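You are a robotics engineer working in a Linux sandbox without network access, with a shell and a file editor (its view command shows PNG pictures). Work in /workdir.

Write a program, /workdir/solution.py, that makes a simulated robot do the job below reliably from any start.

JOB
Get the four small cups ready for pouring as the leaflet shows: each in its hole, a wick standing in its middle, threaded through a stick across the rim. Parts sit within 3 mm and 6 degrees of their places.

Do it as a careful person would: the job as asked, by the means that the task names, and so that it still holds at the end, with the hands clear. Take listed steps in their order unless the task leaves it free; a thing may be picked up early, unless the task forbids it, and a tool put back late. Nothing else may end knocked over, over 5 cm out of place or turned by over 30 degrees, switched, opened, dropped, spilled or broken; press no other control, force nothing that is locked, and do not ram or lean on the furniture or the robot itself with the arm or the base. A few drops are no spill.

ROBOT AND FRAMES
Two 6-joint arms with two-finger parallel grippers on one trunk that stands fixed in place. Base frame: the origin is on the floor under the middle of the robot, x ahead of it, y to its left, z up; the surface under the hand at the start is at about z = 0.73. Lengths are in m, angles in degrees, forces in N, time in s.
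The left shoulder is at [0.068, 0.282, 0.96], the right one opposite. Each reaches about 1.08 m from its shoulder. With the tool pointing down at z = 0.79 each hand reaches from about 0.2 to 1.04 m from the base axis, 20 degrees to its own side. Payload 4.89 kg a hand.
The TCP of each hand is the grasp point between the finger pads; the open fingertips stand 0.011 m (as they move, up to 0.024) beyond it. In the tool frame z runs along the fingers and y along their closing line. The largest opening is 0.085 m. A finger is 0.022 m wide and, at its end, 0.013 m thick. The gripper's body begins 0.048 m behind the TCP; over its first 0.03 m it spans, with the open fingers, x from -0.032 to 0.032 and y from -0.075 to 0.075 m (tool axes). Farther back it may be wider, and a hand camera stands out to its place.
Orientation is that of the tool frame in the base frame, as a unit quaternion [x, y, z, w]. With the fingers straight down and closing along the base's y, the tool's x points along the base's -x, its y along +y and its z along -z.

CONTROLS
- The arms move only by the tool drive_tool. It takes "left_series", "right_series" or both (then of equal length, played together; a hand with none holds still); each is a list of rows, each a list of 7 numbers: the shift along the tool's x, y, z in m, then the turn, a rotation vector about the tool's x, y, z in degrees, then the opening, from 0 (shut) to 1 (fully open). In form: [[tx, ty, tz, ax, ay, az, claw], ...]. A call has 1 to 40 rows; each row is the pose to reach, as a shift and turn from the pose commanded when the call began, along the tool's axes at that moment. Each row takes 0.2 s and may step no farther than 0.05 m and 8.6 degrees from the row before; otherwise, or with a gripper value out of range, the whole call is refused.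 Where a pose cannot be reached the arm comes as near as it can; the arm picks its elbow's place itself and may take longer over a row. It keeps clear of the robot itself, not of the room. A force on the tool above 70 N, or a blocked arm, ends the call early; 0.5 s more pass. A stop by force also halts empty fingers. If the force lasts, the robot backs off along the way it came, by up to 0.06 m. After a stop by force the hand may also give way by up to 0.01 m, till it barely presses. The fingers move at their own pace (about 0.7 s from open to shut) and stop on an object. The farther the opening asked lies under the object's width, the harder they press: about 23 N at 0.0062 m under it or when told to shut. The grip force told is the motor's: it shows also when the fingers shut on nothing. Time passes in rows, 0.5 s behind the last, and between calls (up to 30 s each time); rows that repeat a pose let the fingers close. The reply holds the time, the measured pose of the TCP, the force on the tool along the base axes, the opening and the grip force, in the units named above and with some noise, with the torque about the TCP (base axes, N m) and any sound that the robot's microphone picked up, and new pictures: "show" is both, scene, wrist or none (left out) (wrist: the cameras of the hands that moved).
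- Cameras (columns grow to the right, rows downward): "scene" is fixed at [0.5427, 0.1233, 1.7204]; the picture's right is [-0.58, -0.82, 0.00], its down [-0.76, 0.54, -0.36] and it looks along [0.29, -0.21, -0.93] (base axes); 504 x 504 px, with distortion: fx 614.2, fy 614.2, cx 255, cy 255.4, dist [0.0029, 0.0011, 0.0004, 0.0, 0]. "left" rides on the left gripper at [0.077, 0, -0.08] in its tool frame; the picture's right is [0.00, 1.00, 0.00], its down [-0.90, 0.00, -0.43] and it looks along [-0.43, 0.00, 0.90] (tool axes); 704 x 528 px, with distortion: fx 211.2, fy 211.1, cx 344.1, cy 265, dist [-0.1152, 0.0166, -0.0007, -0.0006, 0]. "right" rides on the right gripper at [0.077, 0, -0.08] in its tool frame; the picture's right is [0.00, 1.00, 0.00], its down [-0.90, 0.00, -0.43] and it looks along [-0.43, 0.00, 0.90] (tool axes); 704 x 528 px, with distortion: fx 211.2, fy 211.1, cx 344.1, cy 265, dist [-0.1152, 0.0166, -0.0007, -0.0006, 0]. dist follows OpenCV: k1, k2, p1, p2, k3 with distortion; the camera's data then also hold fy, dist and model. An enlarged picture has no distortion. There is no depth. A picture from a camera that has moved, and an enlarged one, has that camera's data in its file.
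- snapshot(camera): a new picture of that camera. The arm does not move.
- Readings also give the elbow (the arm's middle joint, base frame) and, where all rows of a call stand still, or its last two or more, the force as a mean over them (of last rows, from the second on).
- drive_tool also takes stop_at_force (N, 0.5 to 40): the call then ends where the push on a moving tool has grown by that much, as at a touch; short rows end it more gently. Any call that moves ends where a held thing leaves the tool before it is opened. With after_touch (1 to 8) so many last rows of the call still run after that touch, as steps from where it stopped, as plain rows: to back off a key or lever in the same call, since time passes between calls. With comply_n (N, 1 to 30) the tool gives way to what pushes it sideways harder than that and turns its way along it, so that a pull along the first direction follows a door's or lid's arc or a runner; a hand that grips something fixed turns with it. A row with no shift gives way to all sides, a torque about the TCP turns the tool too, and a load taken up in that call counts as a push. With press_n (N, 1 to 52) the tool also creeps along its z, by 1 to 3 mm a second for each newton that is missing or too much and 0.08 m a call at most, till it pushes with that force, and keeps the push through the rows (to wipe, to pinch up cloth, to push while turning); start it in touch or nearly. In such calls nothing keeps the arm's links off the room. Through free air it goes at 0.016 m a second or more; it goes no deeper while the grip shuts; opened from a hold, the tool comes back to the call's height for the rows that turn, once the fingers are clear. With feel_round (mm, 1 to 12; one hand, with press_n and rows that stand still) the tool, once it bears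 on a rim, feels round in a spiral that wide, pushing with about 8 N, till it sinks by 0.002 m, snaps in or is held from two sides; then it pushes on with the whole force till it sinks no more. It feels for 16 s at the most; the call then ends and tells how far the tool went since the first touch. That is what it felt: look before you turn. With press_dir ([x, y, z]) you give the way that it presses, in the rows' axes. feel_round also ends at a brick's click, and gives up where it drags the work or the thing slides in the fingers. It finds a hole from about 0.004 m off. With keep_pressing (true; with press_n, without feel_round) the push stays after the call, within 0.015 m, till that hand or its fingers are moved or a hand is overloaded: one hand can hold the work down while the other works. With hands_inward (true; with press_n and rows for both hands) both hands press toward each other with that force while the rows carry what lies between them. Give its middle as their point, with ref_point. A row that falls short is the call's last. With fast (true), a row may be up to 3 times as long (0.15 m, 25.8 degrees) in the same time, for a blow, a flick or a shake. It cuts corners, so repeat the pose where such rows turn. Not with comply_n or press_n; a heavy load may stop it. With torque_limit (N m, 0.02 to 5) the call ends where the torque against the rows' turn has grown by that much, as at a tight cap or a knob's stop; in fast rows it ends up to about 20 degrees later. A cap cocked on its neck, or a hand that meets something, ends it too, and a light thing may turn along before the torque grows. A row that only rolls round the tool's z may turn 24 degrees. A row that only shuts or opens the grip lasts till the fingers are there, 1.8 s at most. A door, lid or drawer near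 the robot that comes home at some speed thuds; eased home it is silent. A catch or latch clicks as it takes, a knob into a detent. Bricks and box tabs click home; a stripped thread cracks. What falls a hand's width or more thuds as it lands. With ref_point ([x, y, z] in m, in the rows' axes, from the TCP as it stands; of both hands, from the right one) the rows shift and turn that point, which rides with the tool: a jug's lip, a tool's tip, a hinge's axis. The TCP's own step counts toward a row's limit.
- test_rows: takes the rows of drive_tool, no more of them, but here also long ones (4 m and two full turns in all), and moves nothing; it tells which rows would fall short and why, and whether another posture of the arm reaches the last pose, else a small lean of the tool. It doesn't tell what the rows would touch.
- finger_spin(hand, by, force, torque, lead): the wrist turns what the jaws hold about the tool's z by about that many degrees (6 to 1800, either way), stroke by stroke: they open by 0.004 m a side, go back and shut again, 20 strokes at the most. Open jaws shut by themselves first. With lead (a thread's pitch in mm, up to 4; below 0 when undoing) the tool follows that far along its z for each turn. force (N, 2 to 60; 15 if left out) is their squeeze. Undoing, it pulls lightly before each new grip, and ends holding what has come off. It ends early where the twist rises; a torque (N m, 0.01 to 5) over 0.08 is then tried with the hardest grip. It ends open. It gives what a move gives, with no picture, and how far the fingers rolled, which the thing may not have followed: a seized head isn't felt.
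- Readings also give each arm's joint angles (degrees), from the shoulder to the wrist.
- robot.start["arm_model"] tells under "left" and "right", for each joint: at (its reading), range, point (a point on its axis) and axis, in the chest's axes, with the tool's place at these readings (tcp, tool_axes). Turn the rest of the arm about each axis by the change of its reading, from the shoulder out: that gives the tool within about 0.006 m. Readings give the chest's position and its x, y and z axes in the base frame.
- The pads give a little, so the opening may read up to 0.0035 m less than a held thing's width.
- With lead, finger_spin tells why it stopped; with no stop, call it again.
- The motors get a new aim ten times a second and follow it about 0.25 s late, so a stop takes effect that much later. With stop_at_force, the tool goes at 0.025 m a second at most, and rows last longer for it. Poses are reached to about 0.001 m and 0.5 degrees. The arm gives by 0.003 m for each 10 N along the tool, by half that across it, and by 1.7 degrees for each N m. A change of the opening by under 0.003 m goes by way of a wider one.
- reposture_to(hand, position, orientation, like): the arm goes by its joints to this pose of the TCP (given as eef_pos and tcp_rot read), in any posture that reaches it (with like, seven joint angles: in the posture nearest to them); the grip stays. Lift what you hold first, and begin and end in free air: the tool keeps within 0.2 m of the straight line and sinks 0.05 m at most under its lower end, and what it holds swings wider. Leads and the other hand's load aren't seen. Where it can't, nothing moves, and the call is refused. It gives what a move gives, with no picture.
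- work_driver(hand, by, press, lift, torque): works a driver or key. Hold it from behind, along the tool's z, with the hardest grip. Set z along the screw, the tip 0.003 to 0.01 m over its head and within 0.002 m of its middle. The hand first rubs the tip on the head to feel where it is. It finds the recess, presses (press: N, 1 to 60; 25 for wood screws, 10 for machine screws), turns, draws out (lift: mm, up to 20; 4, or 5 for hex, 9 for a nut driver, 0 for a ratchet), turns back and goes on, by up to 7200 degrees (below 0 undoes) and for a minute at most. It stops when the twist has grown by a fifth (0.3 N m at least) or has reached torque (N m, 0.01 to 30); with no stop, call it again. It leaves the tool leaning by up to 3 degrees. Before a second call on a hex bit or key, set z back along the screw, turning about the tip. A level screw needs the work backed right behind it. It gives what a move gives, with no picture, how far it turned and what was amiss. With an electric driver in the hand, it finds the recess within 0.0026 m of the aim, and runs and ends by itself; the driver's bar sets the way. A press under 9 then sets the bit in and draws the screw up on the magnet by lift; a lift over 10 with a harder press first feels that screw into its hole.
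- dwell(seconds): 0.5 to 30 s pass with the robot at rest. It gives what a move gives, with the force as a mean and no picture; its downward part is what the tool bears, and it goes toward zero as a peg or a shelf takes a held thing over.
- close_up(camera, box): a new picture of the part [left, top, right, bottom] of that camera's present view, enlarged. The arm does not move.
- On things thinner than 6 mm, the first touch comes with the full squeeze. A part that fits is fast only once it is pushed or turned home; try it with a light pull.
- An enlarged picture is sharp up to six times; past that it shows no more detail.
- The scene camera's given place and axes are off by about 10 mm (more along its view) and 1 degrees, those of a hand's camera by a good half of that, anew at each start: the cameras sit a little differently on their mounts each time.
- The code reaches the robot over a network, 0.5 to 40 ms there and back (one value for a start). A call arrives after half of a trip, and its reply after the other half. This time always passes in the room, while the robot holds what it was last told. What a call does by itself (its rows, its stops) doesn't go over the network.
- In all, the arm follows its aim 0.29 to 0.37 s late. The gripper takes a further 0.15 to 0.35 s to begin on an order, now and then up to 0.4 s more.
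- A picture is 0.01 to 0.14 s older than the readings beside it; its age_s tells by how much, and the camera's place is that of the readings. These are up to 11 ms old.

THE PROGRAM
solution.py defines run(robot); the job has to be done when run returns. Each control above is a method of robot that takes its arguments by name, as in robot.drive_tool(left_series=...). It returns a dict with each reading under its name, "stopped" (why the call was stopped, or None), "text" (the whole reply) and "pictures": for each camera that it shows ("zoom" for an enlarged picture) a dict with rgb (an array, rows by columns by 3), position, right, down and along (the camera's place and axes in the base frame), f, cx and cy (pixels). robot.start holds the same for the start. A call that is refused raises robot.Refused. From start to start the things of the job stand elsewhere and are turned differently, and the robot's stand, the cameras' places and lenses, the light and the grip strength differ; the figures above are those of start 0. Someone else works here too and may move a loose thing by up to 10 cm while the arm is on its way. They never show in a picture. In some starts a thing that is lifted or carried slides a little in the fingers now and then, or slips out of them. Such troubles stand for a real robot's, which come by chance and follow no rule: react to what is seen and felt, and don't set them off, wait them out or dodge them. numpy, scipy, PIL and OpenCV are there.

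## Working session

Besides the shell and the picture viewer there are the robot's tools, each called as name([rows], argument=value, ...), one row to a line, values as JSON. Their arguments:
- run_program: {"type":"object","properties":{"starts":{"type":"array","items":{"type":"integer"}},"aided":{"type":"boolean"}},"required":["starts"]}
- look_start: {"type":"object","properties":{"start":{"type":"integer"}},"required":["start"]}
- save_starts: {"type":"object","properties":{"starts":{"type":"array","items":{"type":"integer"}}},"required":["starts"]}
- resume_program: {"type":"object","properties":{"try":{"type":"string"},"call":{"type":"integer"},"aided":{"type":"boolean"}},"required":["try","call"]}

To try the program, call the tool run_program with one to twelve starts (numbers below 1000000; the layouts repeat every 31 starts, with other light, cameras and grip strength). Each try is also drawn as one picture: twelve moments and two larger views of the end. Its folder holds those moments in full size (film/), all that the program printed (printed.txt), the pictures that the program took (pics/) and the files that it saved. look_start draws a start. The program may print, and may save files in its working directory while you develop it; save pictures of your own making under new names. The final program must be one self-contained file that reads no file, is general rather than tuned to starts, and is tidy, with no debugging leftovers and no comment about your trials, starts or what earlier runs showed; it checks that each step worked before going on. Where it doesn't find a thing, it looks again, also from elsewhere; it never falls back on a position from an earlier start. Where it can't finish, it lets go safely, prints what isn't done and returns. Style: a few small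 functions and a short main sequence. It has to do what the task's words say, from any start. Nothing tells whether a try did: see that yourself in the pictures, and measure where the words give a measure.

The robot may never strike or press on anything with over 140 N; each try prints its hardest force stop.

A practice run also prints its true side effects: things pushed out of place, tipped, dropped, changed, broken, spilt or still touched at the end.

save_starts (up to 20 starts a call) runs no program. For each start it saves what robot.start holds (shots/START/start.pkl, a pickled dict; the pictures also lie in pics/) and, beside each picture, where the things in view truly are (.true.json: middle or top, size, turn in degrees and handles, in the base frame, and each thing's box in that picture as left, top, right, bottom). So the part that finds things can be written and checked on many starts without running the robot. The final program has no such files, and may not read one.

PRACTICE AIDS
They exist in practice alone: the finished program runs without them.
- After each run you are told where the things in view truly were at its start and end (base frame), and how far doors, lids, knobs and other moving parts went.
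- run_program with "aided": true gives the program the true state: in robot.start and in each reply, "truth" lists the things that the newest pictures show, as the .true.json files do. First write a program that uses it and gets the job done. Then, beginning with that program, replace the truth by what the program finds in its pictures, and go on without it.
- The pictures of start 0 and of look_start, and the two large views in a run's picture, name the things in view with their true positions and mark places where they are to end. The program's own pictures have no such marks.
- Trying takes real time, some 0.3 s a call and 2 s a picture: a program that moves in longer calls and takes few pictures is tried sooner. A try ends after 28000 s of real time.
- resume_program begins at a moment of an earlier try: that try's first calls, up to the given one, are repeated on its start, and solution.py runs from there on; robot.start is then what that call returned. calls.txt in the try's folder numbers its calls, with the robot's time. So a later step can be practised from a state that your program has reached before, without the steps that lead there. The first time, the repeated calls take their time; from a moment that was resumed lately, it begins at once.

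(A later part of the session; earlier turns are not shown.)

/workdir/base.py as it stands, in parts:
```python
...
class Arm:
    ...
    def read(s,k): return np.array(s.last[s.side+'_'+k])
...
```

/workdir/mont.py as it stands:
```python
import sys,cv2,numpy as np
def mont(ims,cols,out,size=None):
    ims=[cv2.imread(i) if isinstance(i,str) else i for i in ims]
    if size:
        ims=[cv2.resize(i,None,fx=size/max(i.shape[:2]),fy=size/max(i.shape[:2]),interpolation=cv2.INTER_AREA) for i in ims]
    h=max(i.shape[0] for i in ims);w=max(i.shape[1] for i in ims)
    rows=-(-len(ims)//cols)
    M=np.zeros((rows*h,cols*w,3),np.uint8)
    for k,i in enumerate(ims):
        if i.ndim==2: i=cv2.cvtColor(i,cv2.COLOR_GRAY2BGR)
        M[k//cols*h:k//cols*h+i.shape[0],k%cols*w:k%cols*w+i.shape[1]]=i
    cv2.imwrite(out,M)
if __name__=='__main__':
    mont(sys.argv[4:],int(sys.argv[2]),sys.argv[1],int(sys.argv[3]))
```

```bash
cd /workdir; cat src/50_bench.py
```

```text
# ---------------------------------------------------------------- the bench

KINDS = (Cup, Wick, Stick)
CUP_ORDER = ("orange", "green", "blue", "yellow")
SURFACE_AT_START = 0.73
FREE_AIR = 0.127
ROOM_TO_THE_RIGHT = 0.64
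SEARCH_SPOTS = ((0.76, 0.0), (0.7, 0.12), (0.8, -0.12), (0.62, -0.05), (0.85, 0.2))
SWEEP_OFFSETS = ((0, 0), (-0.11, 0.02), (0.04, 0.05), (-0.05, -0.06))


class Bench:
    """What is known of the table and the things on it. A station holds the things that are settled at one hole."""

    def __init__(self, robot):
        self.hands = [Hand(robot, side) for side in ("left", "right")]
        self.holder, self.board, self.leaflet = Holder(), Board(), Leaflet()
        self.loose, self.stations = [], [{} for _ in CUP_ORDER]
        self.at_work, self.sweep_offsets, self.failed_grips = None, itertools.cycle(SWEEP_OFFSETS), []

    @property
    def table(self):
        return SURFACE_AT_START if self.holder.pose is None else self.holder.position[2] - Holder.height - Board.height

    @property
    def things(self):
        return self.loose + [thing for station in self.stations for thing in station.values()]

    def lacking(self, kind):
        """The stations that still lack a kind of thing."""
        return [index for index, station in enumerate(self.stations) if kind not in station]

    def place_for(self, kind, index):
        """Where a kind of thing belongs at a station, given what stands there already."""
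        place = self.holder.pose @ Holder.holes[index] @ shift(z=kind.rise - Holder.hole_depth)
        if kind is Wick:
            place[:2, 3] = (place[:2, 3] + self.stations[index][Cup].position[:2]) / 2
        if kind is Stick:
            place[:2, 3] = apply(self.stations[index][Wick].pose, Wick.length * UP)[:2]
        return place

    def near(self, index):
        """The loose things at a station."""
        return [thing for thing in self.loose if apart(shift(*thing.middle), self.place_for(Cup, index)) < 0.03]

    def missing(self, kind):
        """How many things of a kind are not accounted for."""
        return len(self.stations) - sum(isinstance(thing, kind) for thing in self.things)

    def grips(self, thing):
        """The grips for a thing, cheapest first; each failure makes a grip dearer, so that another is tried."""
        return sorted((grip._replace(cost=grip.cost + 0.5 * sum(grip.tool is other.tool for other in self.failed_grips))
                       for grip in thing.grips), key=lambda grip: grip.cost)

    def over_ground(self, points):
        return min(points[:, 2].min() - self.table, self.board.clearance(points).min())

    def room(self, tool, width, spared):
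        """How much room the gripper has at a pose and on its way out of it. Fingertips may graze the ground."""
        points = apply(tool, gripper_points(width))
        ground = min(self.over_ground(points + 0.004 * UP), 0.004 + 4 * self.over_ground(points))
        if ground <= 0:
            return ground
        swept = (points + np.outer([0, 0.012, 0.03, 0.06], way_out(tool))[:, None]).reshape(-1, 3)
        swept = swept[swept[:, 2] < self.table + FREE_AIR]
        near = [thing for thing in self.things if thing not in spared and apart(thing.pose, tool) < 0.2]
        return min(ground, self.leaflet.clearance(points).min() - 0.004,
                   *(thing.clearance(swept).min(initial=1.0) for thing in [self.holder, *near]))

    def raised(self, tool, outline, direction=None):
        """A tool pose drawn back until an outline that rides on it hangs in the free air above all things."""
        direction = way_out(tool) if direction is None else direction
        lack = self.table + FREE_AIR - (outline @ tool[2, :3] + tool[2, 3]).min()
        return shift(*direction * max(lack, 0) / direction[2]) @ tool

    def leaflet_gap(self, hand, tool):
        return 1.0 if self.leaflet.pose is None else self.leaflet.clearance(apply(tool, hand.outline)).min()

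    def withdraw(self, hand, direction=None):
        """Take a hand up into the free air, gently at first."""
        direction = way_out(hand.commanded) if direction is None else direction
        top = self.raised(hand.commanded, hand.outline, direction)
        way = straight_way(hand.commanded, top, 0.008)
        hand.move(*way[:6], top)

    def travel(self, hand, goal, width=None):
        """Take a hand through the free air to a pose, once the other hand is out of the way."""
        if self.at_work not in (None, hand):
            self.park(self.at_work)
        self.at_work, start = hand, self.raised(hand.commanded, hand.outline)
        way = [self.raised(pose, hand.outline, UP) for pose in straight_way(start, goal, 0.038)]
        way = [shift(x=-1.3 * max(0.015 - self.leaflet_gap(hand, pose), 0)) @ pose for pose in way[:-1]]
        hand.move(start, *way, goal, width=width)

    def park(self, hand):
        self.at_work = None
        self.travel(hand, shift(*PARKING * [1, hand.sign, 1]) @ tool_frame())
        self.at_work = None

    def go_and_look(self, hand, target, distance, points, yaw=0.0, pitch=0.0):
        """A view of points from a pose that shows a target clear of the fingers, swung forward as need be."""
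        for swing in np.arange(pitch, 50, 4):
            tool = tool_frame(yaw, swing)
            sight = (tool @ turn(y=-12))[:3, 2]
            tool = placed(tool, target - distance * sight - (tool @ CAMERA_MOUNT)[:3, 3])
            tool = self.raised(tool, hand.outline, -sight)
            if hand.reaches(tool) and self.leaflet_gap(hand, tool) > 0.015:
                self.travel(hand, tool)
                return hand.photograph(points)
        raise Setback(f"the {hand.side} hand finds no place to look from")

    def screened(self, view, thing):
        """The view without what other things hide of a thing."""
        view = copy.copy(view)
        if view.hand.load not in (None, thing):
            view.hide(apply(view.tool @ view.hand.load_in_tool, view.hand.load.hull), 0.002)
        for other in self.things:
            if isinstance(other, Wick) or other is thing:
                continue
            if isinstance(other, Stick):
                view.hide(other.body - 0.003 * UP, 0.002)
            elif other.clearance(thing.middle[None])[0] < 0:
                view.hide(other.body, 0.0005, other.mouth)
            elif thing is self.holder or (np.linalg.norm(other.middle - view.eye)
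                                          < np.linalg.norm(thing.middle - view.eye)):
                view.hide(other.body, 0.001)
        return view


# ---------------------------------------------------------------- looking round

def find_holder(bench, hand, spot):
    """Look for the holder about a spot on the table."""
    area = Area((*spot, SURFACE_AT_START + Board.height + Holder.height), (0.2, 0.35), 0.002)
    view = bench.go_and_look(hand, area.centre, 0.36, area.centre + block(0.16, 0.32, 0, 0))
    starts = match_outline(view, bench.holder, area, yaws(-90, 90, 3), 3)
    share, pose = best_fit(bench.holder, starts, [view], 0.006, slack=(0.02, 0.02, 0.02, 0.03, 0.03, 0.3))
    if share < 0.25:
        raise Setback("the holder is not seen")
    bench.holder.pose = shift(*view.onto_level(pose[:3, 3], area.centre[2])) @ turn(z=heading(pose[:3, 0]))
    bench.hands[1].wall = bench.holder.position[1] - ROOM_TO_THE_RIGHT


def calibrate_camera(bench, hand):
    """Calibrate a hand's camera on the holder, seen from several sides."""
    holder, target = bench.holder, bench.holder.position + [0, hand.sign * 0.04, 0]
    frame = target + block(0.06, 0.15, 0, 0)
    views = [bench.go_and_look(hand, target, distance, frame, hand.sign * yaw, pitch)
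             for distance, yaw, pitch in ((0.22, -60, 10), (0.22, 0, 30), (0.22, 45, -10), (0.33, 0, 0))]
    pose = calibrate(hand, holder, views)
    hand.calibrated = support(holder, pose, views)[0] > 0.35
    if not hand.calibrated:
        hand.mount_error = np.eye(4)
        raise Setback(f"the {hand.side} camera could not be calibrated")
    holder.pose = pose


def get_bearings(bench):
    """Find the holder and calibrate both cameras on it; start over from elsewhere if that fails."""
    bench.park(bench.hands[1])
    for spot in SEARCH_SPOTS:
        try:
            find_holder(bench, bench.hands[0], spot)
            for hand in bench.hands:
                calibrate_camera(bench, hand)
            return
        except Setback as setback:
            print(f"Looking again: {setback}.")
    raise Setback("the holder was not found")


def sweep(bench, hand, offset):
    """Six views of the hand's half of the table: from above on the way out, slanting ones on the way back."""
    middle, views = np.r_[bench.holder.position[:2] + np.multiply(offset, [1, hand.sign]), bench.table], []
    for ahead, pitch, order in ((0.06, 0, 1), (0.16, 26, -1)):
        for aside in (0.05, 0.2, 0.35)[::order]:
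            target = middle + [ahead, hand.sign * aside, 0]
            views.append(bench.go_and_look(hand, target, 0.31, target + block(0.19, 0.2, 0, 0), 0, pitch))
    return views


def find_fixtures(bench, views, area):
    """Find the holder, the board and the leaflet anew in the views of a sweep, and tell whether all are known."""
    behind = Area(area.centre + [0.18, 0, 0], (0.14, area.half[1]), area.step)
    for thing, lookouts, where in ((bench.holder, views[:6:3], area.raised(Board.height + Holder.height)),
                                   (bench.board, views[:6:3], area.raised(Board.height)),
                                   (bench.leaflet, views[8::3], behind.raised(0.003))):
        share, pose = find_level(thing, lookouts, views, where)
        if share > 0.25 and (thing.pose is None or apart(pose, thing.pose) > 0.002):
            thing.pose = pose
    return bench.board.pose is not None and bench.leaflet.pose is not None


def find_fallen_wicks(bench, views, area):
    """The wicks that have come to rest in any attitude. The print of the leaflet is left out of account."""
    views, found = [copy.copy(view) for view in views], []
    for view in views:
        view.hide(bench.leaflet.body, 0.004)
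    for starts in guess_fallen_wicks(views, area, [thing for thing in bench.things if not isinstance(thing, Cup)]):
        wick = Wick(starts[0])
        screened = [bench.screened(view, wick) for view in views]
        share, pose = best_fit(wick, starts, screened, 0.003)
        if share > 0.57 and support(Tab(), pose, screened)[0] > 0.3 and pose[2, 3] < bench.holder.position[2] + 0.012:
            found.append((share, pose))
    return distinct(Wick, found, 0)


def take_stock(bench, views, area):
    """Add to the loose things what the views of a sweep show of those that are missing."""
    for colour in CUP_ORDER:
        if not any(isinstance(thing, Cup) and thing.colour == colour for thing in bench.things):
            admit(bench, find_cup(colour, views, area))
    if bench.missing(Stick):
        admit(bench, find_sticks(bench, views, area))
    if bench.missing(Wick):
        admit(bench, find_wicks(views, area))
    if bench.missing(Wick):
        admit(bench, find_fallen_wicks(bench, views, area))


def admit(bench, things):
    """Add things that a sweep shows, unless they are known already. A wick is so thin that it takes a close look."""
    for thing in things:
        if bench.missing(type(thing)) and not any(coincide(thing, other) for other in bench.things):
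            bench.loose.append(thing)
            let_rest(bench, thing)
            if isinstance(thing, Wick):
                try:
                    examine(bench, min(bench.hands, key=lambda hand: -hand.sign * thing.position[1]), thing)
                except Setback:
                    bench.loose.remove(thing)


def survey(bench):
    """Check the stations and find all other things anew; look again from elsewhere while something is missing."""
    stations = range(len(CUP_ORDER))
    bench.loose = [thing for index in stations for thing in bench.near(index)]
    for index in stations:
        if bench.stations[index] or bench.near(index):
            inspect(bench, bench.at_work, index)
    area = Area(np.r_[bench.holder.position[:2] + [0.09, -0.09], bench.table], (0.24, 0.5), 0.001)
    for offset in itertools.islice(bench.sweep_offsets, 3):
        hands = sorted(bench.hands, key=lambda hand: hand is not bench.at_work)
        first, second = (sweep(bench, hand, offset) for hand in hands)
        views = first[:3] + second[:3] + first[3:] + second[3:]
        if find_fixtures(bench, views, area):
            take_stock(bench, views, area)
            if not any(map(bench.missing, KINDS)):
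                break
    if bench.board.pose is None or bench.leaflet.pose is None:
        raise Setback("the board or the leaflet was not found")
    for index in stations:
        if not all(thing.examined for thing in bench.near(index)):
            inspect(bench, bench.at_work, index)


def bedded(bench, stick):
    """The pose in which a stick would rest on the table, the board and its rails."""
    underside = apply(stick.pose, Stick.underside)
    heights, top = np.full(len(underside), bench.table), bench.board.position[2]
    for rise, level in ((Board.height, top - 0.001), (Board.rail_size[-1], top + 0.001)):
        heights += rise * (bench.board.clearance(underside * [1, 1, 0] + level * UP) < 0)
    terms = np.insert(underside[:, :2] - underside[:, :2].mean(axis=0), 2, 1, axis=1)
    *slopes, height = linprog(UP, -terms, -heights, bounds=(None, None)).x
    normal = unit(UP - [*slopes, 0])
    level = nudged(stick.pose, np.r_[0, 0, 0, np.cross(stick.pose[:3, 2], normal)])
    return placed(level, np.r_[stick.position[:2], height + normal[2] * Stick.thickness / 2])


def let_rest(bench, thing):
    """Take out of a measured pose the small tilt and gap that a thing at rest on the ground cannot have."""
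    axis = thing.pose[:3, 2]
    if isinstance(thing, Stick):
        rest = bedded(bench, thing)
        if angle_between(axis, rest[:3, 2]) < 7 and abs(rest[2, 3] - thing.position[2]) < 0.003:
            thing.pose = rest
        return
    thing.pose = shift(*thing.position) @ (np.eye(4) if angle_between(axis, UP) < 3 else pointing(axis))
    gap = bench.over_ground(thing.body)
    if abs(gap) < 0.003:
        thing.pose = shift(z=-gap) @ thing.pose


def surroundings(points, margin):
    return (points[:, None] + block(margin, margin, 0, 0)).reshape(-1, 3)


def look_closely(bench, hand, points, yaw=None, pitch=8.0):
    """Two near views of some points, from their left and from their right."""
    middle = points.mean(axis=0)
    yaw = hand.facing(middle) if yaw is None else yaw
    across = 0.04 * turn(z=yaw)[:3, 1]
    nearer = 1 if (hand.pose[:3, 3] - middle) @ across > 0 else -1
    return [bench.go_and_look(hand, middle + side * across, 0.19, surroundings(points, 0.02), yaw, pitch)
            for side in (nearer, -nearer)]


def measure(bench, thing, views, starts, slack):
    """The best fit of a thing to what the views show of it, as (support, pose)."""
    return best_fit(thing, starts, [bench.screened(view, thing) for view in views], 0.003, thing.plain, slack=slack)


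def relocate(bench, thing, views, slack, starts=None):
    """Measure a thing that is about where it was, or at one of some other poses, and tell whether it is there."""
    share, pose = measure(bench, thing, views, [thing.pose] if starts is None else starts, slack)
    if share > thing.doubtful:
        thing.pose = pose
    return share > thing.doubtful


def examine(bench, hand, thing, starts=None):
    """Measure a loose thing from near by."""
    points = np.concatenate([apply(pose, thing.hull) for pose in starts or [thing.pose]])
    if not relocate(bench, thing, look_closely(bench, hand, points), thing.slack, starts or thing.jolted):
        raise Setback(f"the {thing.name} is not where it was")
    let_rest(bench, thing)
    thing.examined = True


def relocate_at(bench, thing, views, seat):
    """Measure a thing at a station: level at its proper height, unless another pose fits the views far better."""
    level = shift(*thing.position[:2], seat[2, 3] + thing.rise) @ turn(z=heading(thing.pose[:3, 0]))
    share, pose = measure(bench, thing, views, [level], LEVEL)
    if share < thing.plain:
        other = measure(bench, thing, views, thing.jolted, thing.slack)
        share, pose = other if other[0] > share + 0.08 else (share, pose)
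    if share > thing.doubtful:
        thing.pose = pose
    return share > thing.doubtful


def sits_right(bench, thing, index, tolerance):
    """Whether a measured thing is in its place at a station."""
    station, seat = bench.stations[index], bench.place_for(Cup, index)
    if KINDS.index(type(thing)) != len(station) or isinstance(thing, Cup) and thing.colour != CUP_ORDER[index]:
        return False
    if isinstance(thing, Stick):
        skew = min(angle_between(thing.pose[:3, 0], sign * seat[:3, 0]) for sign in (1, -1))
    else:
        skew = angle_between(thing.pose[:3, 2], UP)
    centres = (seat, station[Cup].pose) if isinstance(thing, Wick) else (seat,)
    return (skew < 4.5 and abs(thing.position[2] - seat[2, 3] - thing.rise) < 0.003
            and all(apart(shift(*thing.middle), centre) < tolerance for centre in centres))


def inspect(bench, hand, index):
    """Measure all that is at a station, and tell whether all was seen. What sits right there is settled."""
    station, seat = bench.stations[index], bench.place_for(Cup, index)
    views = look_closely(bench, hand, apply(seat, block(0.035, 0.035, 0.02, 0.08)), pitch=0)
    relocate(bench, bench.holder, views, LEVEL)
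    settled = list(station.values())
    bench.loose += settled
    station.clear()
    present = sorted(bench.near(index), key=lambda thing: KINDS.index(type(thing)))
    for thing in sorted(present, key=lambda thing: not isinstance(thing, Stick)):
        thing.examined = relocate_at(bench, thing, views, seat)
        if not thing.examined:
            bench.loose.remove(thing)
    for thing in present:
        if thing.examined and sits_right(bench, thing, index, 0.0029 if thing in settled else thing.tolerance):
            bench.loose.remove(thing)
            station[type(thing)] = thing
    return all(thing.examined for thing in present)
```

```bash
cd /workdir; cat src/60_plan.py src/70_do.py
```

```text
# ---------------------------------------------------------------- planning

Carry = namedtuple("Carry", "hand thing grip start goal station cost")
Drag = namedtuple("Drag", "hand thing grip start end way")


def leeway(bench, hand, thing, pose, grip):
    """How much room a hand has when it holds a thing at a pose with a grip; none if it cannot lift it from there."""
    tool = pose @ grip.tool
    if not (hand.reaches(tool) and hand.reaches(shift(z=0.04) @ tool)):
        return 0.0
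    underlay = [other for other in bench.things if isinstance(thing, Stick) and isinstance(other, Cup)
                and pose[2, 3] > other.body[:, 2].max() - 0.002 and other.overlaps(apply(pose, thing.hull))]
    return bench.room(tool, grip.opening, [thing, *underlay])


def stance(bench, hand, thing, pose, grip):
    """The best spin of a thing at a pose for a hand to hold it with a grip, as (cost, spun pose).

    A twisted wrist, little room, and an arm so stretched that it has to draw in while it lifts add to the cost.
    """
    options, best = [], (np.inf, None)
    for spin in thing.spins:
        tool = pose @ spin @ grip.tool
        if tool[2, 2] < -0.5 and abs(tool[2, 1]) < thing.most_roll:
            options.append((abs(yaw_and_lean(tool)[0] - hand.facing(tool[:3, 3])) / 150, pose @ spin))
    for twist, spun in sorted(options, key=lambda option: option[0]):
        room = leeway(bench, hand, thing, spun, grip) if twist + 0.7 < best[0] else 0.0
        if room > 0.0008:
            outline = np.r_[gripper_points(grip.opening), apply(inverse(grip.tool), thing.hull)]
            stretched = not hand.reaches(bench.raised(spun @ grip.tool, outline))
            best = min(best, (twist + 0.003 / room + 1.5 * stretched, spun), key=lambda option: option[0])
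    return best


def direct_plan(bench, thing, goal, station=None, limit=9.0):
    """The cheapest way to carry a thing to a goal in one grip, or None."""
    best = None
    for grip in bench.grips(thing):
        for hand in bench.hands:
            if grip.cost + 1.5 < limit:
                start_cost, start = stance(bench, hand, thing, thing.pose, grip)
                goal_cost, end = stance(bench, hand, thing, goal, grip) if start is not None else (np.inf, None)
                if grip.cost + start_cost + goal_cost < limit:
                    limit = grip.cost + start_cost + goal_cost
                    best = Carry(hand, thing, grip, start, end, station, limit)
    return best


def is_free(bench, thing, pose, margin):
    """Whether a thing at a pose keeps a margin from the holder and from all other things."""
    body = apply(pose, thing.hull)
    return all(other.clearance(body).min() > margin and not other.overlaps(body)
               for other in [bench.holder, *bench.things] if other is not thing)


def resting_places(bench, thing):
    """Free poses on the board, or on the strip of table before it, in which a thing rests; upright and near first."""
    poses = []
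    for (x, level), y in itertools.product(((0.055, 0), (-0.14, -Board.height)), np.arange(-0.15, 0.26, 0.08)):
        for attitude in thing.attitudes:
            hull = apply(attitude, thing.hull)
            offset = [x, y, level] - np.r_[hull.mean(axis=0)[:2], hull[:, 2].min()]
            if level == 0 or attitude is thing.attitudes[0] and np.ptp(hull[:, 0]) < 0.065:
                poses.append(bench.board.pose @ shift(*offset) @ attitude)
    return sorted((pose for pose in poses if is_free(bench, thing, pose, 0.012)),
                  key=lambda pose: apart(pose, thing.pose) - pose[2, 2])


def holds_at(bench, thing, pose, count=8):
    """The best few ways for each hand to hold a thing at a pose, as (cost, hand, grip, spun pose)."""
    found = []
    for grip in bench.grips(thing):
        for hand in bench.hands:
            if sum(option[1] is hand for option in found) < count:
                cost, spun = stance(bench, hand, thing, pose, grip)
                found += [(grip.cost + cost, hand, grip, spun)] if spun is not None else []
    return sorted(found, key=lambda option: option[0])


def relay_plan(bench, thing, goal):
    """The cheapest way to put a thing down where a new grip can take it to the goal, or None."""
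    firsts, seconds, best = holds_at(bench, thing, thing.pose), holds_at(bench, thing, goal), None
    for rest in resting_places(bench, thing) if firsts and seconds else []:
        onward = next((cost + more for cost, hand, grip, _ in seconds
                       for more in [stance(bench, hand, thing, rest, grip)[0]] if more < np.inf), np.inf)
        for cost, hand, grip, start in firsts:
            if cost + onward + 0.7 < (best.cost if best else np.inf):
                more, end = stance(bench, hand, thing, rest, grip)
                total = cost + more + onward + apart(rest, thing.pose) + apart(rest, goal)
                if total < (best.cost if best else np.inf):
                    best = Carry(hand, thing, grip, start, end, None, total)
    return best


def slide(bench, stick, length, angle):
    """The poses of a stick that is drawn flat along the ground and off the board's edge, or None if it is blocked."""
    level = min(bench.table, bench.board.position[2], key=lambda z: abs(z - stick.body[:, 2].min()))
    flat = shift(*stick.position[:2], level + Stick.thickness / 2) @ turn(z=heading(stick.pose[:3, 0]))
    poses = [flat @ shift(*part * turn(z=angle)[:3, 0]) for part in np.linspace(0, length, 9)]
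    overlaps = [np.sum(bench.board.clearance(apply(pose, Stick.hull) + 0.001 * UP) < 0) for pose in poses]
    if (overlaps[-3] or np.any(np.diff(overlaps) > 0) or not all(is_free(bench, stick, at, 0.002) for at in poses[2:])
            or poses[-1][0, 3] < min(flat[0, 3], bench.board.position[0] - Board.half[0] - 0.045)):
        return None
    return [shift(z=Board.height * (overlap > 0)) @ pose for pose, overlap in zip(poses, overlaps)]


def drag_plan(bench, stick):
    """A way to draw a stick aside under the fingertips, towards where it lies flat and can be gripped, or None.

    A stick lags behind the fingers, so they go farther than it has to, and a long way is taken in stages.
    """
    easy_grips = [grip for grip in stick.grips if grip.cost < 3][::3]
    angles = both_ways(90) + both_ways(45, 135) + both_ways(0, 15, 165) + [180] + both_ways(7, 173)
    for length, angle in itertools.product((0.013, 0.03, 0.06, 0.09, 0.14, 0.2), angles):
        way = slide(bench, stick, length, angle)
        if way and any(leeway(bench, hand, stick, way[-3] @ spin, grip) > 0.003
                       for grip, hand, spin in itertools.product(easy_grips, bench.hands, stick.spins)):
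            way = [pose for pose in way if apart(pose, way[0]) < 0.091]
            for press, hand, spin in itertools.product(stick.presses, bench.hands[::-1], stick.spins):
                tools = [pose @ spin @ turn(z=90) @ press.tool for pose in way]
                if abs(yaw_and_lean(tools[0])[0] - hand.facing(stick.position)) < 100 and all(
                        hand.reaches(tool) and bench.room(tool, press.opening, [stick]) > 0.0015 for tool in tools):
                    start = shift(z=(way[-1] - way[0])[2, 3]) @ tools[0]
                    return Drag(hand, stick, press, start, tools[-1], way)
    return None


def clearing_plan(bench, thing):
    """A way to put a thing well aside, or None."""
    rests = [rest for rest in resting_places(bench, thing) if apart(rest, thing.pose) > 0.12 and rest[2, 2] > 0.9]
    return next(filter(None, (direct_plan(bench, thing, rest) for rest in rests[:6])), None)


def candidates(bench, kind):
    """The loose things of a kind, each with a station that it is meant for; one at a station stays there."""
    things = [thing for thing in bench.loose if isinstance(thing, kind)]
    if kind is Cup:
        return [(thing, CUP_ORDER.index(thing.colour)) for thing in things]
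    places = {index: bench.place_for(kind, index) for index in bench.lacking(kind)}
    near = [(thing, index) for thing in things for index in places if apart(thing.pose, places[index]) < 0.03]
    farthest = max(places, key=lambda index: sum(apart(places[index], thing.pose) for thing in things))
    return near or [(thing, farthest) for thing in things]


def in_the_way(bench, thing, index):
    """The loose things that lie over a thing or at its place."""
    place = apply(bench.place_for(Cup, index), Cup.hull)
    return [other for other in bench.loose if other is not thing
            and (other.overlaps(place) or other.overlaps(thing.body) and other.middle[2] > thing.middle[2])]


def next_plan(bench, kind):
    """The best next move towards placing the things of a kind, or None."""
    pairs = sorted(candidates(bench, kind), key=lambda pair: not pair[0].examined)
    free = [(thing, bench.place_for(kind, index), index) for thing, index in pairs
            if not in_the_way(bench, thing, index)]
    best = None
    for thing, goal, index in free:
        best = direct_plan(bench, thing, goal, index, best.cost - 0.4 if best else 9.0) or best
    if best and kind is Stick and best.thing.drags < 4 and leeway(bench, best.hand, best.thing, best.start,
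                                                                  best.grip) < 0.002:
        best = drag_plan(bench, best.thing) or best
    blockers = [other for pair in pairs for other in in_the_way(bench, *pair)]
    blockers += [other for other in bench.loose for thing, _, _ in free if 0 < apart(other.pose, thing.pose) < 0.09]
    detours = itertools.chain((relay_plan(bench, thing, goal) for thing, goal, _ in free),
                              (drag_plan(bench, thing) for thing, _, _ in free if kind is Stick),
                              (clearing_plan(bench, other) for other in blockers))
    return best or next(filter(None, detours), None)


# ---------------------------------------------------------------- handling

def approach(bench, hand, thing, tool, width):
    """Bring the fingers just short of a pose at a thing, and tell whether the thing has kept its place."""
    near, before = shift(*0.026 * way_out(tool)) @ tool, thing.body
    bench.travel(hand, bench.raised(tool, gripper_points(width)), width)
    if hand.feel_towards(near):
        raise Setback(f"the way to the {thing.name} is blocked")
    if not relocate(bench, thing, [hand.photograph(surroundings(before, 0.008))], LEVEL):
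        raise Setback(f"the {thing.name} is not where it was")
    thing.examined = thing.clearance(before).max() < 0.0028
    return thing.examined


def pick(bench, plan):
    """Grip a thing and lift it; tell whether it was still there to be gripped."""
    hand, thing, grip = plan.hand, plan.thing, plan.grip
    tool = plan.start @ grip.tool
    out = way_out(tool)
    if not approach(bench, hand, thing, tool, grip.opening):
        return False
    hand.settle(shift(*0.026 * out) @ tool, np.eye(4), 0.001)
    on_ground = bench.over_ground(apply(tool, hand.outline)) < 0.0015
    if hand.feel_towards(shift(*0.004 * out) @ tool) or (
            hand.feel_towards(shift(*-0.003 * on_ground * out) @ tool, 0.001) and hand.pose[2, 3] > tool[2, 3] + 0.002):
        raise Setback(f"the fingers met something beside the {thing.name}")
    hand.close_to(grip.squeeze, 10 if isinstance(thing, Cup) else 1)
    if not hand.pinches():
        hand.set_width(grip.opening)
        raise Setback(f"the fingers missed the {thing.name}")
    in_tool = inverse(hand.pose) @ plan.start
    hand.load, hand.load_in_tool, hand.grip = thing, shift(y=(inverse(grip.tool) - in_tool)[1, 3]) @ in_tool, grip
    if isinstance(thing, Stick):
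        thing.anchor = shift(x=apply(grip.tool, fingertip(hand.width) * UP)[0])
    bench.loose.remove(thing)
    bench.withdraw(hand, UP if bench.holder.overlaps(thing.body) else out)
    return True


def check_load(bench, hand, points=np.zeros((0, 3))):
    """Measure how the held thing sits in the fingers, in a view that also takes in the points."""
    thing = hand.load
    thing.pose = hand.pose @ hand.load_in_tool
    if isinstance(thing, Cup):
        thing.narrowing = np.clip(hand.width / thing.firm_width, 0.935, 1.0)
    view = hand.photograph(np.r_[surroundings(thing.body, 0.008), points])
    if not (relocate(bench, thing, [view], thing.held_slack, thing.jolted) and hand.pinches()):
        raise Setback(f"the {thing.name} is not in the fingers as it was")
    hand.load_in_tool = inverse(view.tool) @ thing.pose
    hand.grip = hand.grip._replace(tool=inverse(hand.load_in_tool))
    return view


def aim(bench, hand, goal, index):
    """Measure the held thing and, at a station, its place in one view; gives the tool's pose for the goal."""
    thing = hand.load
    if index is None or isinstance(thing, Stick):
        check_load(bench, hand)
    else:
        base = bench.stations[index].get(Cup, bench.holder)
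        view = check_load(bench, hand, apply(bench.place_for(Cup, index), block(0.04, 0.05, 0.02, 0.02)))
        relocate(bench, base, [view], UPRIGHT)
        goal = placed(goal, bench.place_for(type(thing), index)[:3, 3])
    tool = goal @ hand.grip.tool
    if isinstance(thing, Stick):
        overhang = apply(goal, Stick.hull)[:, 2].min() - apply(tool, hand.outline)[:, 2].min()
        tool = shift(z=overhang + 0.0005) @ tool
    elif bench.room(tool, hand.grip.opening, [thing]) <= 0:
        raise Setback(f"the {thing.name} has slid too far in the fingers")
    return tool


def hover(bench, hand, goal, index):
    """Bring the held thing over its goal until it is seen to hang right; gives the tool's pose for the goal."""
    tool = goal @ hand.grip.tool
    for _ in range(4):
        if hand.feel_towards(shift(z=hand.load.stops[0]) @ tool):
            raise Setback(f"the way down for the {hand.load.name} is blocked")
        tool = aim(bench, hand, goal, index)
        if np.abs(rotation_vector(inverse(hand.pose) @ tool)).max() < 2 and apart(hand.pose, tool) < 0.003:
            return tool
    raise Setback(f"the {hand.load.name} does not keep still in the fingers")


def put(bench, hand, goal, index=None):
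    """Set the held thing down at a goal, which may be its place at a station; where it catches, try a little aside."""
    thing = hand.load
    entry, last_stop, deepest = (shift(z=height) for height in thing.stops)
    check_load(bench, hand)
    centring = np.eye(4)
    if isinstance(thing, Stick) and index is not None:
        wick, (yaw, lean) = bench.stations[index][Wick], yaw_and_lean(goal @ hand.grip.tool)
        if not relocate(bench, wick, look_closely(bench, hand, wick.body, yaw, max(-lean[1], 0)), wick.slack):
            raise Setback("a wick no longer stands in its cup")
        goal = placed(goal, bench.place_for(Stick, index)[:3, 3])
        inward = (bench.place_for(Cup, index) - goal)[:2, 3]
        centring = shift(*unit(inward) * min(np.linalg.norm(inward), 0.0008))
    bench.travel(hand, bench.raised(entry @ goal @ hand.grip.tool, hand.outline, UP))
    for aside in thing.tries:
        tool = shift(*aside * goal[:3, 0]) @ hover(bench, hand, goal, index)
        if not hand.feel_towards(last_stop @ tool):
            hand.settle(last_stop @ tool, hand.load_in_tool, 0.0005)
            hand.feel_towards(deepest @ centring @ tool, 0.0015)
        if hand.pose[2, 3] < tool[2, 3] + 0.012:
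            return release(bench, hand)
        hand.move(placed(hand.pose, np.r_[hand.pose[:2, 3], (entry @ tool)[2, 3]]))
    raise Setback(f"the {thing.name} does not go into its place")


def release(bench, hand):
    thing, hand.load = hand.load, None
    thing.pose, thing.examined = hand.pose @ hand.load_in_tool, False
    thing.narrowing, thing.anchor = 1.0, np.eye(4)
    bench.loose.append(thing)
    hand.set_width(hand.grip.opening)
    bench.withdraw(hand)


def carry(bench, plan):
    """Take a thing to its goal, and look how it sits if that is at a station."""
    try:
        if not pick(bench, plan):
            return
        put(bench, plan.hand, plan.goal, plan.station)
    except Setback:
        bench.failed_grips.append(plan.grip)
        raise
    if plan.station is not None and not inspect(bench, plan.hand, plan.station):
        raise Setback("a thing is gone from its station")


def drag(bench, plan):
    """Press a stick down with the fingertips, draw it along, and see how far it has come."""
    hand, stick = plan.hand, plan.thing
    if not approach(bench, hand, stick, plan.start, plan.grip.opening):
        return
    if not hand.feel_towards(shift(z=-0.004) @ plan.start, 0.002):
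        raise Setback("the fingertips missed the stick")
    end = shift(z=(hand.commanded - plan.start)[2, 3]) @ plan.end
    hand.follow([end], 0.0013, press_n=4.0, press_dir=(-hand.commanded[2, :3]).tolist())
    bench.withdraw(hand)
    stick.drags += 1
    offsets = [at[:3, 3] - plan.way[0][:3, 3] for at in plan.way[::2]]
    examine(bench, hand, stick, plan.way + [shift(*offset[:2]) @ stick.pose for offset in offsets])


def let_go(bench):
    """Bring the hands into free air, after setting down in a free place what they hold."""
    for hand in bench.hands:
        bench.withdraw(hand, UP if hand.load else None)
        if hand.load is not None and hand.pinches():
            hand.load.pose = hand.pose @ hand.load_in_tool
            for rest in resting_places(bench, hand.load):
                spun = stance(bench, hand, hand.load, rest, hand.grip)[1]
                if spun is not None:
                    bench.travel(hand, bench.raised(spun @ hand.grip.tool, hand.outline, UP))
                    hand.feel_towards(shift(z=-0.005) @ spun @ hand.grip.tool)
                    release(bench, hand)
                    break
        if hand.load is not None:
            hand.load = None
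            hand.set_width(hand.grip.opening)


# ---------------------------------------------------------------- the job

MOST_SETBACKS_IN_A_ROW, MOST_MOVES = 10, 250


def advance(bench, kind):
    """Make one move towards placing the things of a kind."""
    plan = next_plan(bench, kind)
    if plan is None:
        raise Setback(f"no {kind.__name__.lower()} is found that can be taken")
    if not plan.thing.examined:
        examine(bench, plan.hand, plan.thing)
    elif isinstance(plan, Drag):
        drag(bench, plan)
    else:
        carry(bench, plan)


def work(bench):
    """Place all cups, then all wicks, then all sticks, until a last look finds every station right."""
    setbacks, most_settled, informed = 0, 0, False
    for _ in range(MOST_MOVES):
        try:
            if not informed:
                let_go(bench)
                survey(bench)
                informed = True
            if not bench.lacking(Stick) and not all(inspect(bench, bench.at_work, k) for k in range(len(CUP_ORDER))):
                raise Setback("a thing is gone from its station")
            kind = next((kind for kind in KINDS if bench.lacking(kind)), None)
            if kind is None:
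                return
            if sum(map(len, bench.stations)) > most_settled:
                setbacks, most_settled = 0, sum(map(len, bench.stations))
            advance(bench, kind)
        except Setback as setback:
            setbacks, informed = setbacks + 1, False
            if setbacks > MOST_SETBACKS_IN_A_ROW:
                raise
            print(f"Looking again: {setback}.")
    raise Setback("too many moves were needed")


def finish(bench):
    """Let go, take the hands away and tell what is not done."""
    for step in (let_go, *(functools.partial(Bench.park, hand=hand) for hand in bench.hands)):
        try:
            step(bench)
        except Setback as setback:
            print(f"While clearing the hands: {setback}.")
    for colour, station in zip(CUP_ORDER, bench.stations):
        for kind in KINDS:
            if kind not in station:
                print(f"Not done: the {kind.__name__.lower()} at the {colour} cup's hole.")


def run(robot):
    bench = Bench(robot)
    try:
        get_bearings(bench)
        work(bench)
    except Setback as setback:
        print(f"Giving up: {setback}.")
    finish(bench)
```

```bash
cd /workdir; cat dev.py; cat build.sh; cat ev.sh; cat dv.py; cat ed.py; head -30 runs/029_start1014/calls.txt; ls runs/029_start1014/pics | wc -l; ls runs/029_start1014/pics | head; ls runs/029_start1014/film
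```

```text
# ================================================================ development wrapper
import pickle, time, traceback
np.set_printoptions(precision=1, suppress=True, linewidth=200)
_run = run
MOST_SETBACKS_IN_A_ROW = 4
DEV = dict(log=[], truth=[], bench=None, t0=time.time(), calls=0)
def pp(T): return '(%.1f %.1f %.1f y%.1f t%.1f)' % (*T[:3, 3] * 1000, heading(T[:3, 0]), angle_between(T[:3, 2], UP))
def true_of(thing):
    key = {Cup: 'paper cup', Wick: 'wick', Stick: 'stick', Holder: 'holder', Board: 'board', Leaflet: 'leaflet'}[type(thing)]
    c = apply(thing.pose, {Cup: 0.031, Wick: 0.045, Holder: -0.014}.get(type(thing), 0) * UP)
    T = [t for t in DEV['truth'] if key in t['name']]
    if not T: return ''
    t = min(T, key=lambda t: np.linalg.norm(c - t['centre']))
    return 'err %s true y%s t%s' % ((c - t['centre']) * 1000, t['yaw'], t['tilt'])
class Spy:
    def __init__(s, robot): s.robot = robot
    def __getattr__(s, k): return getattr(s.robot, k)
    def close_up(s, **k):
        s.last = s.robot.close_up(**k)
        DEV['now'] = s.last.get('truth', [])
        DEV['truth'] = DEV['now'] + ([t for t in DEV['truth'] if not any(u['name'] == t['name'] and np.linalg.norm(np.subtract(u['centre'], t['centre'])) < 0.002 for u in DEV['now'])] if DEV.get('keep') else [])
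        return s.last
    def drive_tool(s, **k):
        r = s.robot.drive_tool(**k); DEV['calls'] += 1; DEV['clock'] = r['clock']
        DEV['n'] = DEV.get('n', 0) + 1
        if r['stopped'] and 'changed by as much' not in str(r['stopped']):
            side = 'left' if 'left_series' in k else 'right'
            print('      stop:', str(r['stopped'])[:90], np.array(r[side + '_eef_pos']) * 1000, r[side + '_wrist_force'])
        if r['stopped']: DEV['touch'] = DEV['calls']
        extra = [l for l in r['text'].splitlines() if 'sound' in l.lower() or 'short' in l.lower() or 'reach' in l.lower()]
        if extra: print('      text:', ' | '.join(extra)[:200])
        return r
_photo = Hand.photograph
def photograph(s, points):
    v = _photo(s, points); DEV['calls'] += 1
    p = dict(s.robot.last['pictures']['zoom']); p['jpg'] = cv2.imencode('.png', p.pop('rgb'))[1]
    v.index = len(DEV['log'])
    DEV['log'].append(dict(side=s.side, pic=p, tool=v.tool, width=s.width, truth=DEV['now'], mount=s.mount_error, call=DEV['calls'], name=''))
    return v
Hand.photograph = photograph
def traced(name, before=None, after=None):
    f = globals()[name]
    def g(*a, **k):
        if before: before(*a, **k)
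        t = time.process_time(); r = f(*a, **k); DEV['dt'] = time.process_time() - t
        if after: after(r, *a, **k)
        return r
    globals()[name] = g
def _bf(r, thing, *a, **k): DEV['share'] = r[0]; DEV.setdefault('shares', []).append(r[0])
traced('best_fit', after=_bf)
def _rel(r, bench, thing, views, *a, **k):
    if not hasattr(views[0], 'index'): return
    held = any(h.load is thing for h in bench.hands)
    h = views[0].hand
    extra = ''
    if held:
        d = inverse(views[0].tool) @ thing.pose
        extra = ' in-hand change %s %s w%.1f' % ((d - h.load_in_tool)[:3, 3] * 1000, rotation_vector(d @ inverse(h.load_in_tool)), h.width * 1000)
    print('    see', 'held' if held else '', thing.name, [v.index for v in views], r, '/'.join('%.2f' % x for x in DEV.pop('shares')[-2:]), pp(thing.pose), true_of(thing) + extra)
    for v in views: DEV['log'][v.index].setdefault('fits', []).append((type(thing).__name__, thing.pose, getattr(thing, 'narrowing', 1)))
traced('relocate', after=_rel)
traced('relocate_at', after=_rel)
traced('find_level', after=lambda r, thing, *a, **k: print('  level', type(thing).__name__, '%.2f' % r[0], pp(r[1])))
traced('find_holder', after=lambda r, b, *a: print('  holder %.2f' % DEV['share'], pp(b.holder.pose)))
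traced('calibrate', after=lambda r, h, H, V, *a: print('  cal', h.side, pp(r), '%.2f' % support(H, r, V)[0], h.mount_error[:3, 3] * 1000, rotation_vector(h.mount_error)))
def _stock(r, b, views, area):
    print('  stock %.0fs' % DEV['dt'], 'views', views[0].index, 'call', DEV['calls'], 'missing', [b.missing(k) for k in KINDS])
    DEV['keep'] = False; DEV.pop('shares', 0)
traced('take_stock', after=_stock)
def _admit(b, things):
    for t in things:
        if not any(coincide(t, o) for o in b.things): print('    found', t.name, pp(t.pose), true_of(t))
traced('admit', before=_admit)
traced('sweep', before=lambda *a, **k: DEV.update(keep=True))
def _plan(p, b, kind):
    if p is None: print('  plan none %.0fs' % DEV['dt']); return
    if not p.thing.examined: return
    g = p.grip
    if isinstance(p, Drag): print('  DRAG', p.hand.side, pp(p.thing.pose), '->', pp(p.way[-1]), yaw_and_lean(p.start), 'call', DEV['calls']); return
    y, l = yaw_and_lean(p.start @ g.tool); y2, l2 = yaw_and_lean(p.goal @ g.tool)
    print('  plan %.0fs c%.1f' % (DEV['dt'], p.cost), p.hand.side, p.thing.name, '->', p.station if p.station is not None else pp(p.goal), 'grip', g.tool[:3, 3] * 1000, 'open %.0f' % (g.opening * 1000), 'yaw/lean %.0f %.0f -> %.0f %.0f' % (y, np.linalg.norm(l), y2, np.linalg.norm(l2)), 'call', DEV['calls'])
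traced('next_plan', after=_plan)
traced('pick', after=lambda r, b, p: print('    picked w%.1f f%.1f' % (p.hand.width * 1000, p.hand.reply[p.hand.side + '_gripper_force']), 'vs plan', (inverse(p.hand.load_in_tool) - p.grip.tool)[:3, 3] * 1000) if r else print('    MOVED before the pick'))
def _aim(r, *a): DEV['aim'] = r
traced('aim', after=_aim)
traced('release', before=lambda b, h: print('    release at', (h.pose - DEV.get('aim', h.pose))[:3, 3] * 1000, 'touch' if DEV.get('touch') == DEV['calls'] else 'no touch', 'call', DEV['calls']))
traced('sits_right', after=lambda r, b, t, i, tol: print('  => %s %d %s' % (t.name, i, r), (t.middle - b.place_for(Cup, i)[:3, 3])[:2] * 1000, 'new' if tol < 0.0028 else 'old'))
def run(robot):
    try:
        _run(Spy(robot))
    except Exception:
        traceback.print_exc(); print(traceback.format_exc())
    for k in range(0, len(DEV['log']), 60): pickle.dump(DEV['log'][k:k + 60], open('log%d.pkl' % (k // 60 + 100), 'wb'))
    print('real %.0f cpu %.0f clock %.0f calls %d pictures %d' % (time.time() - DEV['t0'], time.process_time(), DEV['clock'], DEV['calls'], len(DEV['log'])))
#!/bin/bash
cd /workdir
if [ "$1" = final ]; then cat src/*.py > solution.py; else cat src/*.py dev.py $1 > solution.py; fi
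python3 -c "import solution" && wc -l solution.py
#!/bin/bash
# only the events out of the ordinary
for r in "$@"; do echo "== $r"; grep -n "stop:\|text:\|False\|Looking\|Giving\|MOVED\|DRAG\|stock\|none\|Not done\|Error\|-> (\|^real" runs/$r/printed.txt | sed 's/ in-hand change/ ih/; s/; the commanded pose is now the//; s/stopped in row/row/' | cut -c1-175; done
import glob,pickle,time,sys
exec(compile(''.join(open(f).read() for f in sorted(glob.glob('/workdir/src/*.py'))),'src','exec'))
from mont import mont
np.set_printoptions(precision=2,suppress=True,linewidth=170)
class FH:
    def __init__(s,side): s.side=side;s.sign=np.sign(SHOULDERS[side][1]);s.mount_error=np.eye(4);s.calibrated=True;s.width=0.085;s.load=None;s.wall=-np.inf
    reaches=Hand.reaches;facing=Hand.facing
class Log:
    def __init__(s,run):
        s.L=[e for f in sorted(glob.glob(f'/workdir/runs/{run}/log*.pkl')) for e in pickle.load(open(f,'rb'))];s.hands={k:FH(k) for k in('left','right')}
        for e in s.L: s.hands[e['side']].mount_error=e['mount']
    def __len__(s): return len(s.L)
    def __getitem__(s,k):
        if isinstance(k,slice): return [s[i] for i in range(*k.indices(len(s.L)))]
        e=s.L[k];h=s.hands[e['side']];h.width=e['width'];p=dict(e['pic']);p['rgb']=cv2.imdecode(p['jpg'],1)
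        v=View(p,h,e['tool']);v.e=e;v.rgb=p['rgb'];v.index=k;return v
def fits(v):
    out=[]
    for n,P,w in v.e.get('fits',[]):
        t=Cup('blue',P) if n=='Cup' else globals()[n](P);t.narrowing=w;out.append(t)
    return out
def draw(v,things=None,s=1,crop=False,mask=True):
    things=fits(v) if things is None else things
    im=cv2.resize(v.rgb[:,:,::-1],None,fx=s,fy=s,interpolation=cv2.INTER_CUBIC).copy();A=[]
    if mask:
        for c in cv2.findContours(v.clear,cv2.RETR_LIST,cv2.CHAIN_APPROX_SIMPLE)[0]: cv2.polylines(im,[(c*s).astype(np.int32)],True,(255,255,0),1)
    for t in things:
        P=apply(t.pose,t.edges(apply(inverse(t.pose),v.eye))[0]);U=(v.pixels(P)+.5)*s-.5;A.append(U)
        for u in U:
            if abs(u).max()<1e4: cv2.circle(im,tuple(int(round(a*16)) for a in u),18,(255,0,0),-1,cv2.LINE_AA,4)
    if crop and A:
        A=np.vstack(A);a=np.clip(A.min(0)-25,0,None).astype(int);b=np.clip(A.max(0)+25,30,None).astype(int);c=im[a[1]:b[1],a[0]:b[0]]
        if c.size: im=c.copy()
    cv2.putText(im,str(v.index),(5,25),0,0.9,(255,0,255),2)
    return im
def pp(T): return '%.1f %.1f %.1f yaw %.2f tilt %.1f'%(*T[:3,3]*1000,heading(T[:3,0]),angle_between(T[:3,2],UP))
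def bench_of(L):
    b=Bench.__new__(Bench);b.hands=list(L.hands.values());b.holder,b.board,b.leaflet=Holder(),Board(),Leaflet();b.loose=[];b.stations=[{} for _ in range(4)];b.at_work=None
    c=[t['centre'] for e in L.L for t in e['truth'] if 'holder' in t['name']]
    if c: b.holder.pose=shift(*c[0][:2],0.767)
    return b
def sweeps(L,k,k2=None):
    k2=k+9 if k2 is None else k2
    return [dict(above=L[a:a+3],slanting=L[a+3:a+6]) for a in(k,k2)]
if __name__=='__main__':
    L=Log(sys.argv[1]);ks=[int(k) for a in sys.argv[4:] for k in (range(*map(int,a.split(':'))) if ':' in a else [a])]
    mont([draw(L[k]) for k in ks],int(sys.argv[2]),'/workdir/v/a.png',int(sys.argv[3]))
def sub(f,a,b):
    f='/workdir/'+(f if '.' in f else {'1':'src/10_base.py','2':'src/20_view.py','3':'src/30_things.py','4':'src/40_find.py','5':'src/50_bench.py','6':'src/60_plan.py','7':'src/70_do.py'}[f])
    s=open(f).read(); assert s.count(a)==1,(f,a,s.count(a)); open(f,'w').write(s.replace(a,b))
def between(f,a,b,new):
    f='/workdir/'+(f if '.' in f else {'1':'src/10_base.py','2':'src/20_view.py','3':'src/30_things.py','4':'src/40_find.py','5':'src/50_bench.py','6':'src/60_plan.py','7':'src/70_do.py'}[f])
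    s=open(f).read(); assert s.count(a)==1,(f,a,s.count(a)); i=s.index(a); j=s.index(b,i+1) if b else len(s); open(f,'w').write(s[:i]+new+s[j:])
1 2.9 s drive_tool
2 5.7 s drive_tool
3 5.7 s close_up
4 10.0 s drive_tool
5 10.1 s close_up
6 13.1 s drive_tool
7 13.2 s close_up
8 16.1 s drive_tool
9 16.1 s close_up
10 18.8 s drive_tool
11 18.8 s close_up
12 23.0 s drive_tool
13 27.1 s drive_tool
14 27.1 s close_up
15 30.2 s drive_tool
16 30.2 s close_up
17 33.0 s drive_tool
18 33.1 s close_up
19 35.8 s drive_tool
20 35.8 s close_up
21 37.4 s drive_tool
22 38.8 s drive_tool
23 40.7 s drive_tool
24 40.7 s close_up
25 42.8 s drive_tool
26 42.8 s close_up
27 44.9 s drive_tool
28 44.9 s close_up
29 47.0 s drive_tool
30 47.0 s close_up
1150
000_left.json
000_left.png
000_right.json
000_right.png
000_scene.json
000_scene.png
004_zoom.json
004_zoom.png
006_zoom.json
006_zoom.png
00_0s.png
01_51s.png
02_182s.png
03_296s.png
04_461s.png
05_712s.png
06_1090s.png
07_1345s.png
08_1653s.png
09_2035s.png
10_2834s.png
11_3340s.png
```

```bash
cd /workdir; cat mont.py; python3 - <<'E'
import json,glob,os
fs=sorted(glob.glob('runs/029_start1014/pics/*_zoom.json'),key=lambda f:int(os.path.basename(f).split('_')[0]))
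calls=[l.split() for l in open('runs/029_start1014/calls.txt')]
print(len(fs),len(calls)); print(open(fs[5]).read()[:600])
print(set(c[3] for c in calls))
E
```

```text
import sys,cv2,numpy as np
def mont(ims,cols,out,size=None):
    ims=[cv2.imread(i) if isinstance(i,str) else i for i in ims]
    if size:
        ims=[cv2.resize(i,None,fx=size/max(i.shape[:2]),fy=size/max(i.shape[:2]),interpolation=cv2.INTER_AREA) for i in ims]
    h=max(i.shape[0] for i in ims);w=max(i.shape[1] for i in ims)
    rows=-(-len(ims)//cols)
    M=np.zeros((rows*h,cols*w,3),np.uint8)
    for k,i in enumerate(ims):
        if i.ndim==2: i=cv2.cvtColor(i,cv2.COLOR_GRAY2BGR)
        M[k//cols*h:k//cols*h+i.shape[0],k%cols*w:k%cols*w+i.shape[1]]=i
    cv2.imwrite(out,M)
if __name__=='__main__':
    mont(sys.argv[4:],int(sys.argv[2]),sys.argv[1],int(sys.argv[3]))
572 1716
{"position": [0.6971, -0.1153, 0.9703], "right": [-0.8658, 0.5004, -0.0036], "down": [0.4066, 0.7076, 0.578], "along": [0.2918, 0.4989, -0.816], "f": 287.2, "cx": 396.9, "cy": 447.3, "age_s": 0.045}
{'drive_tool', 'close_up'}
```

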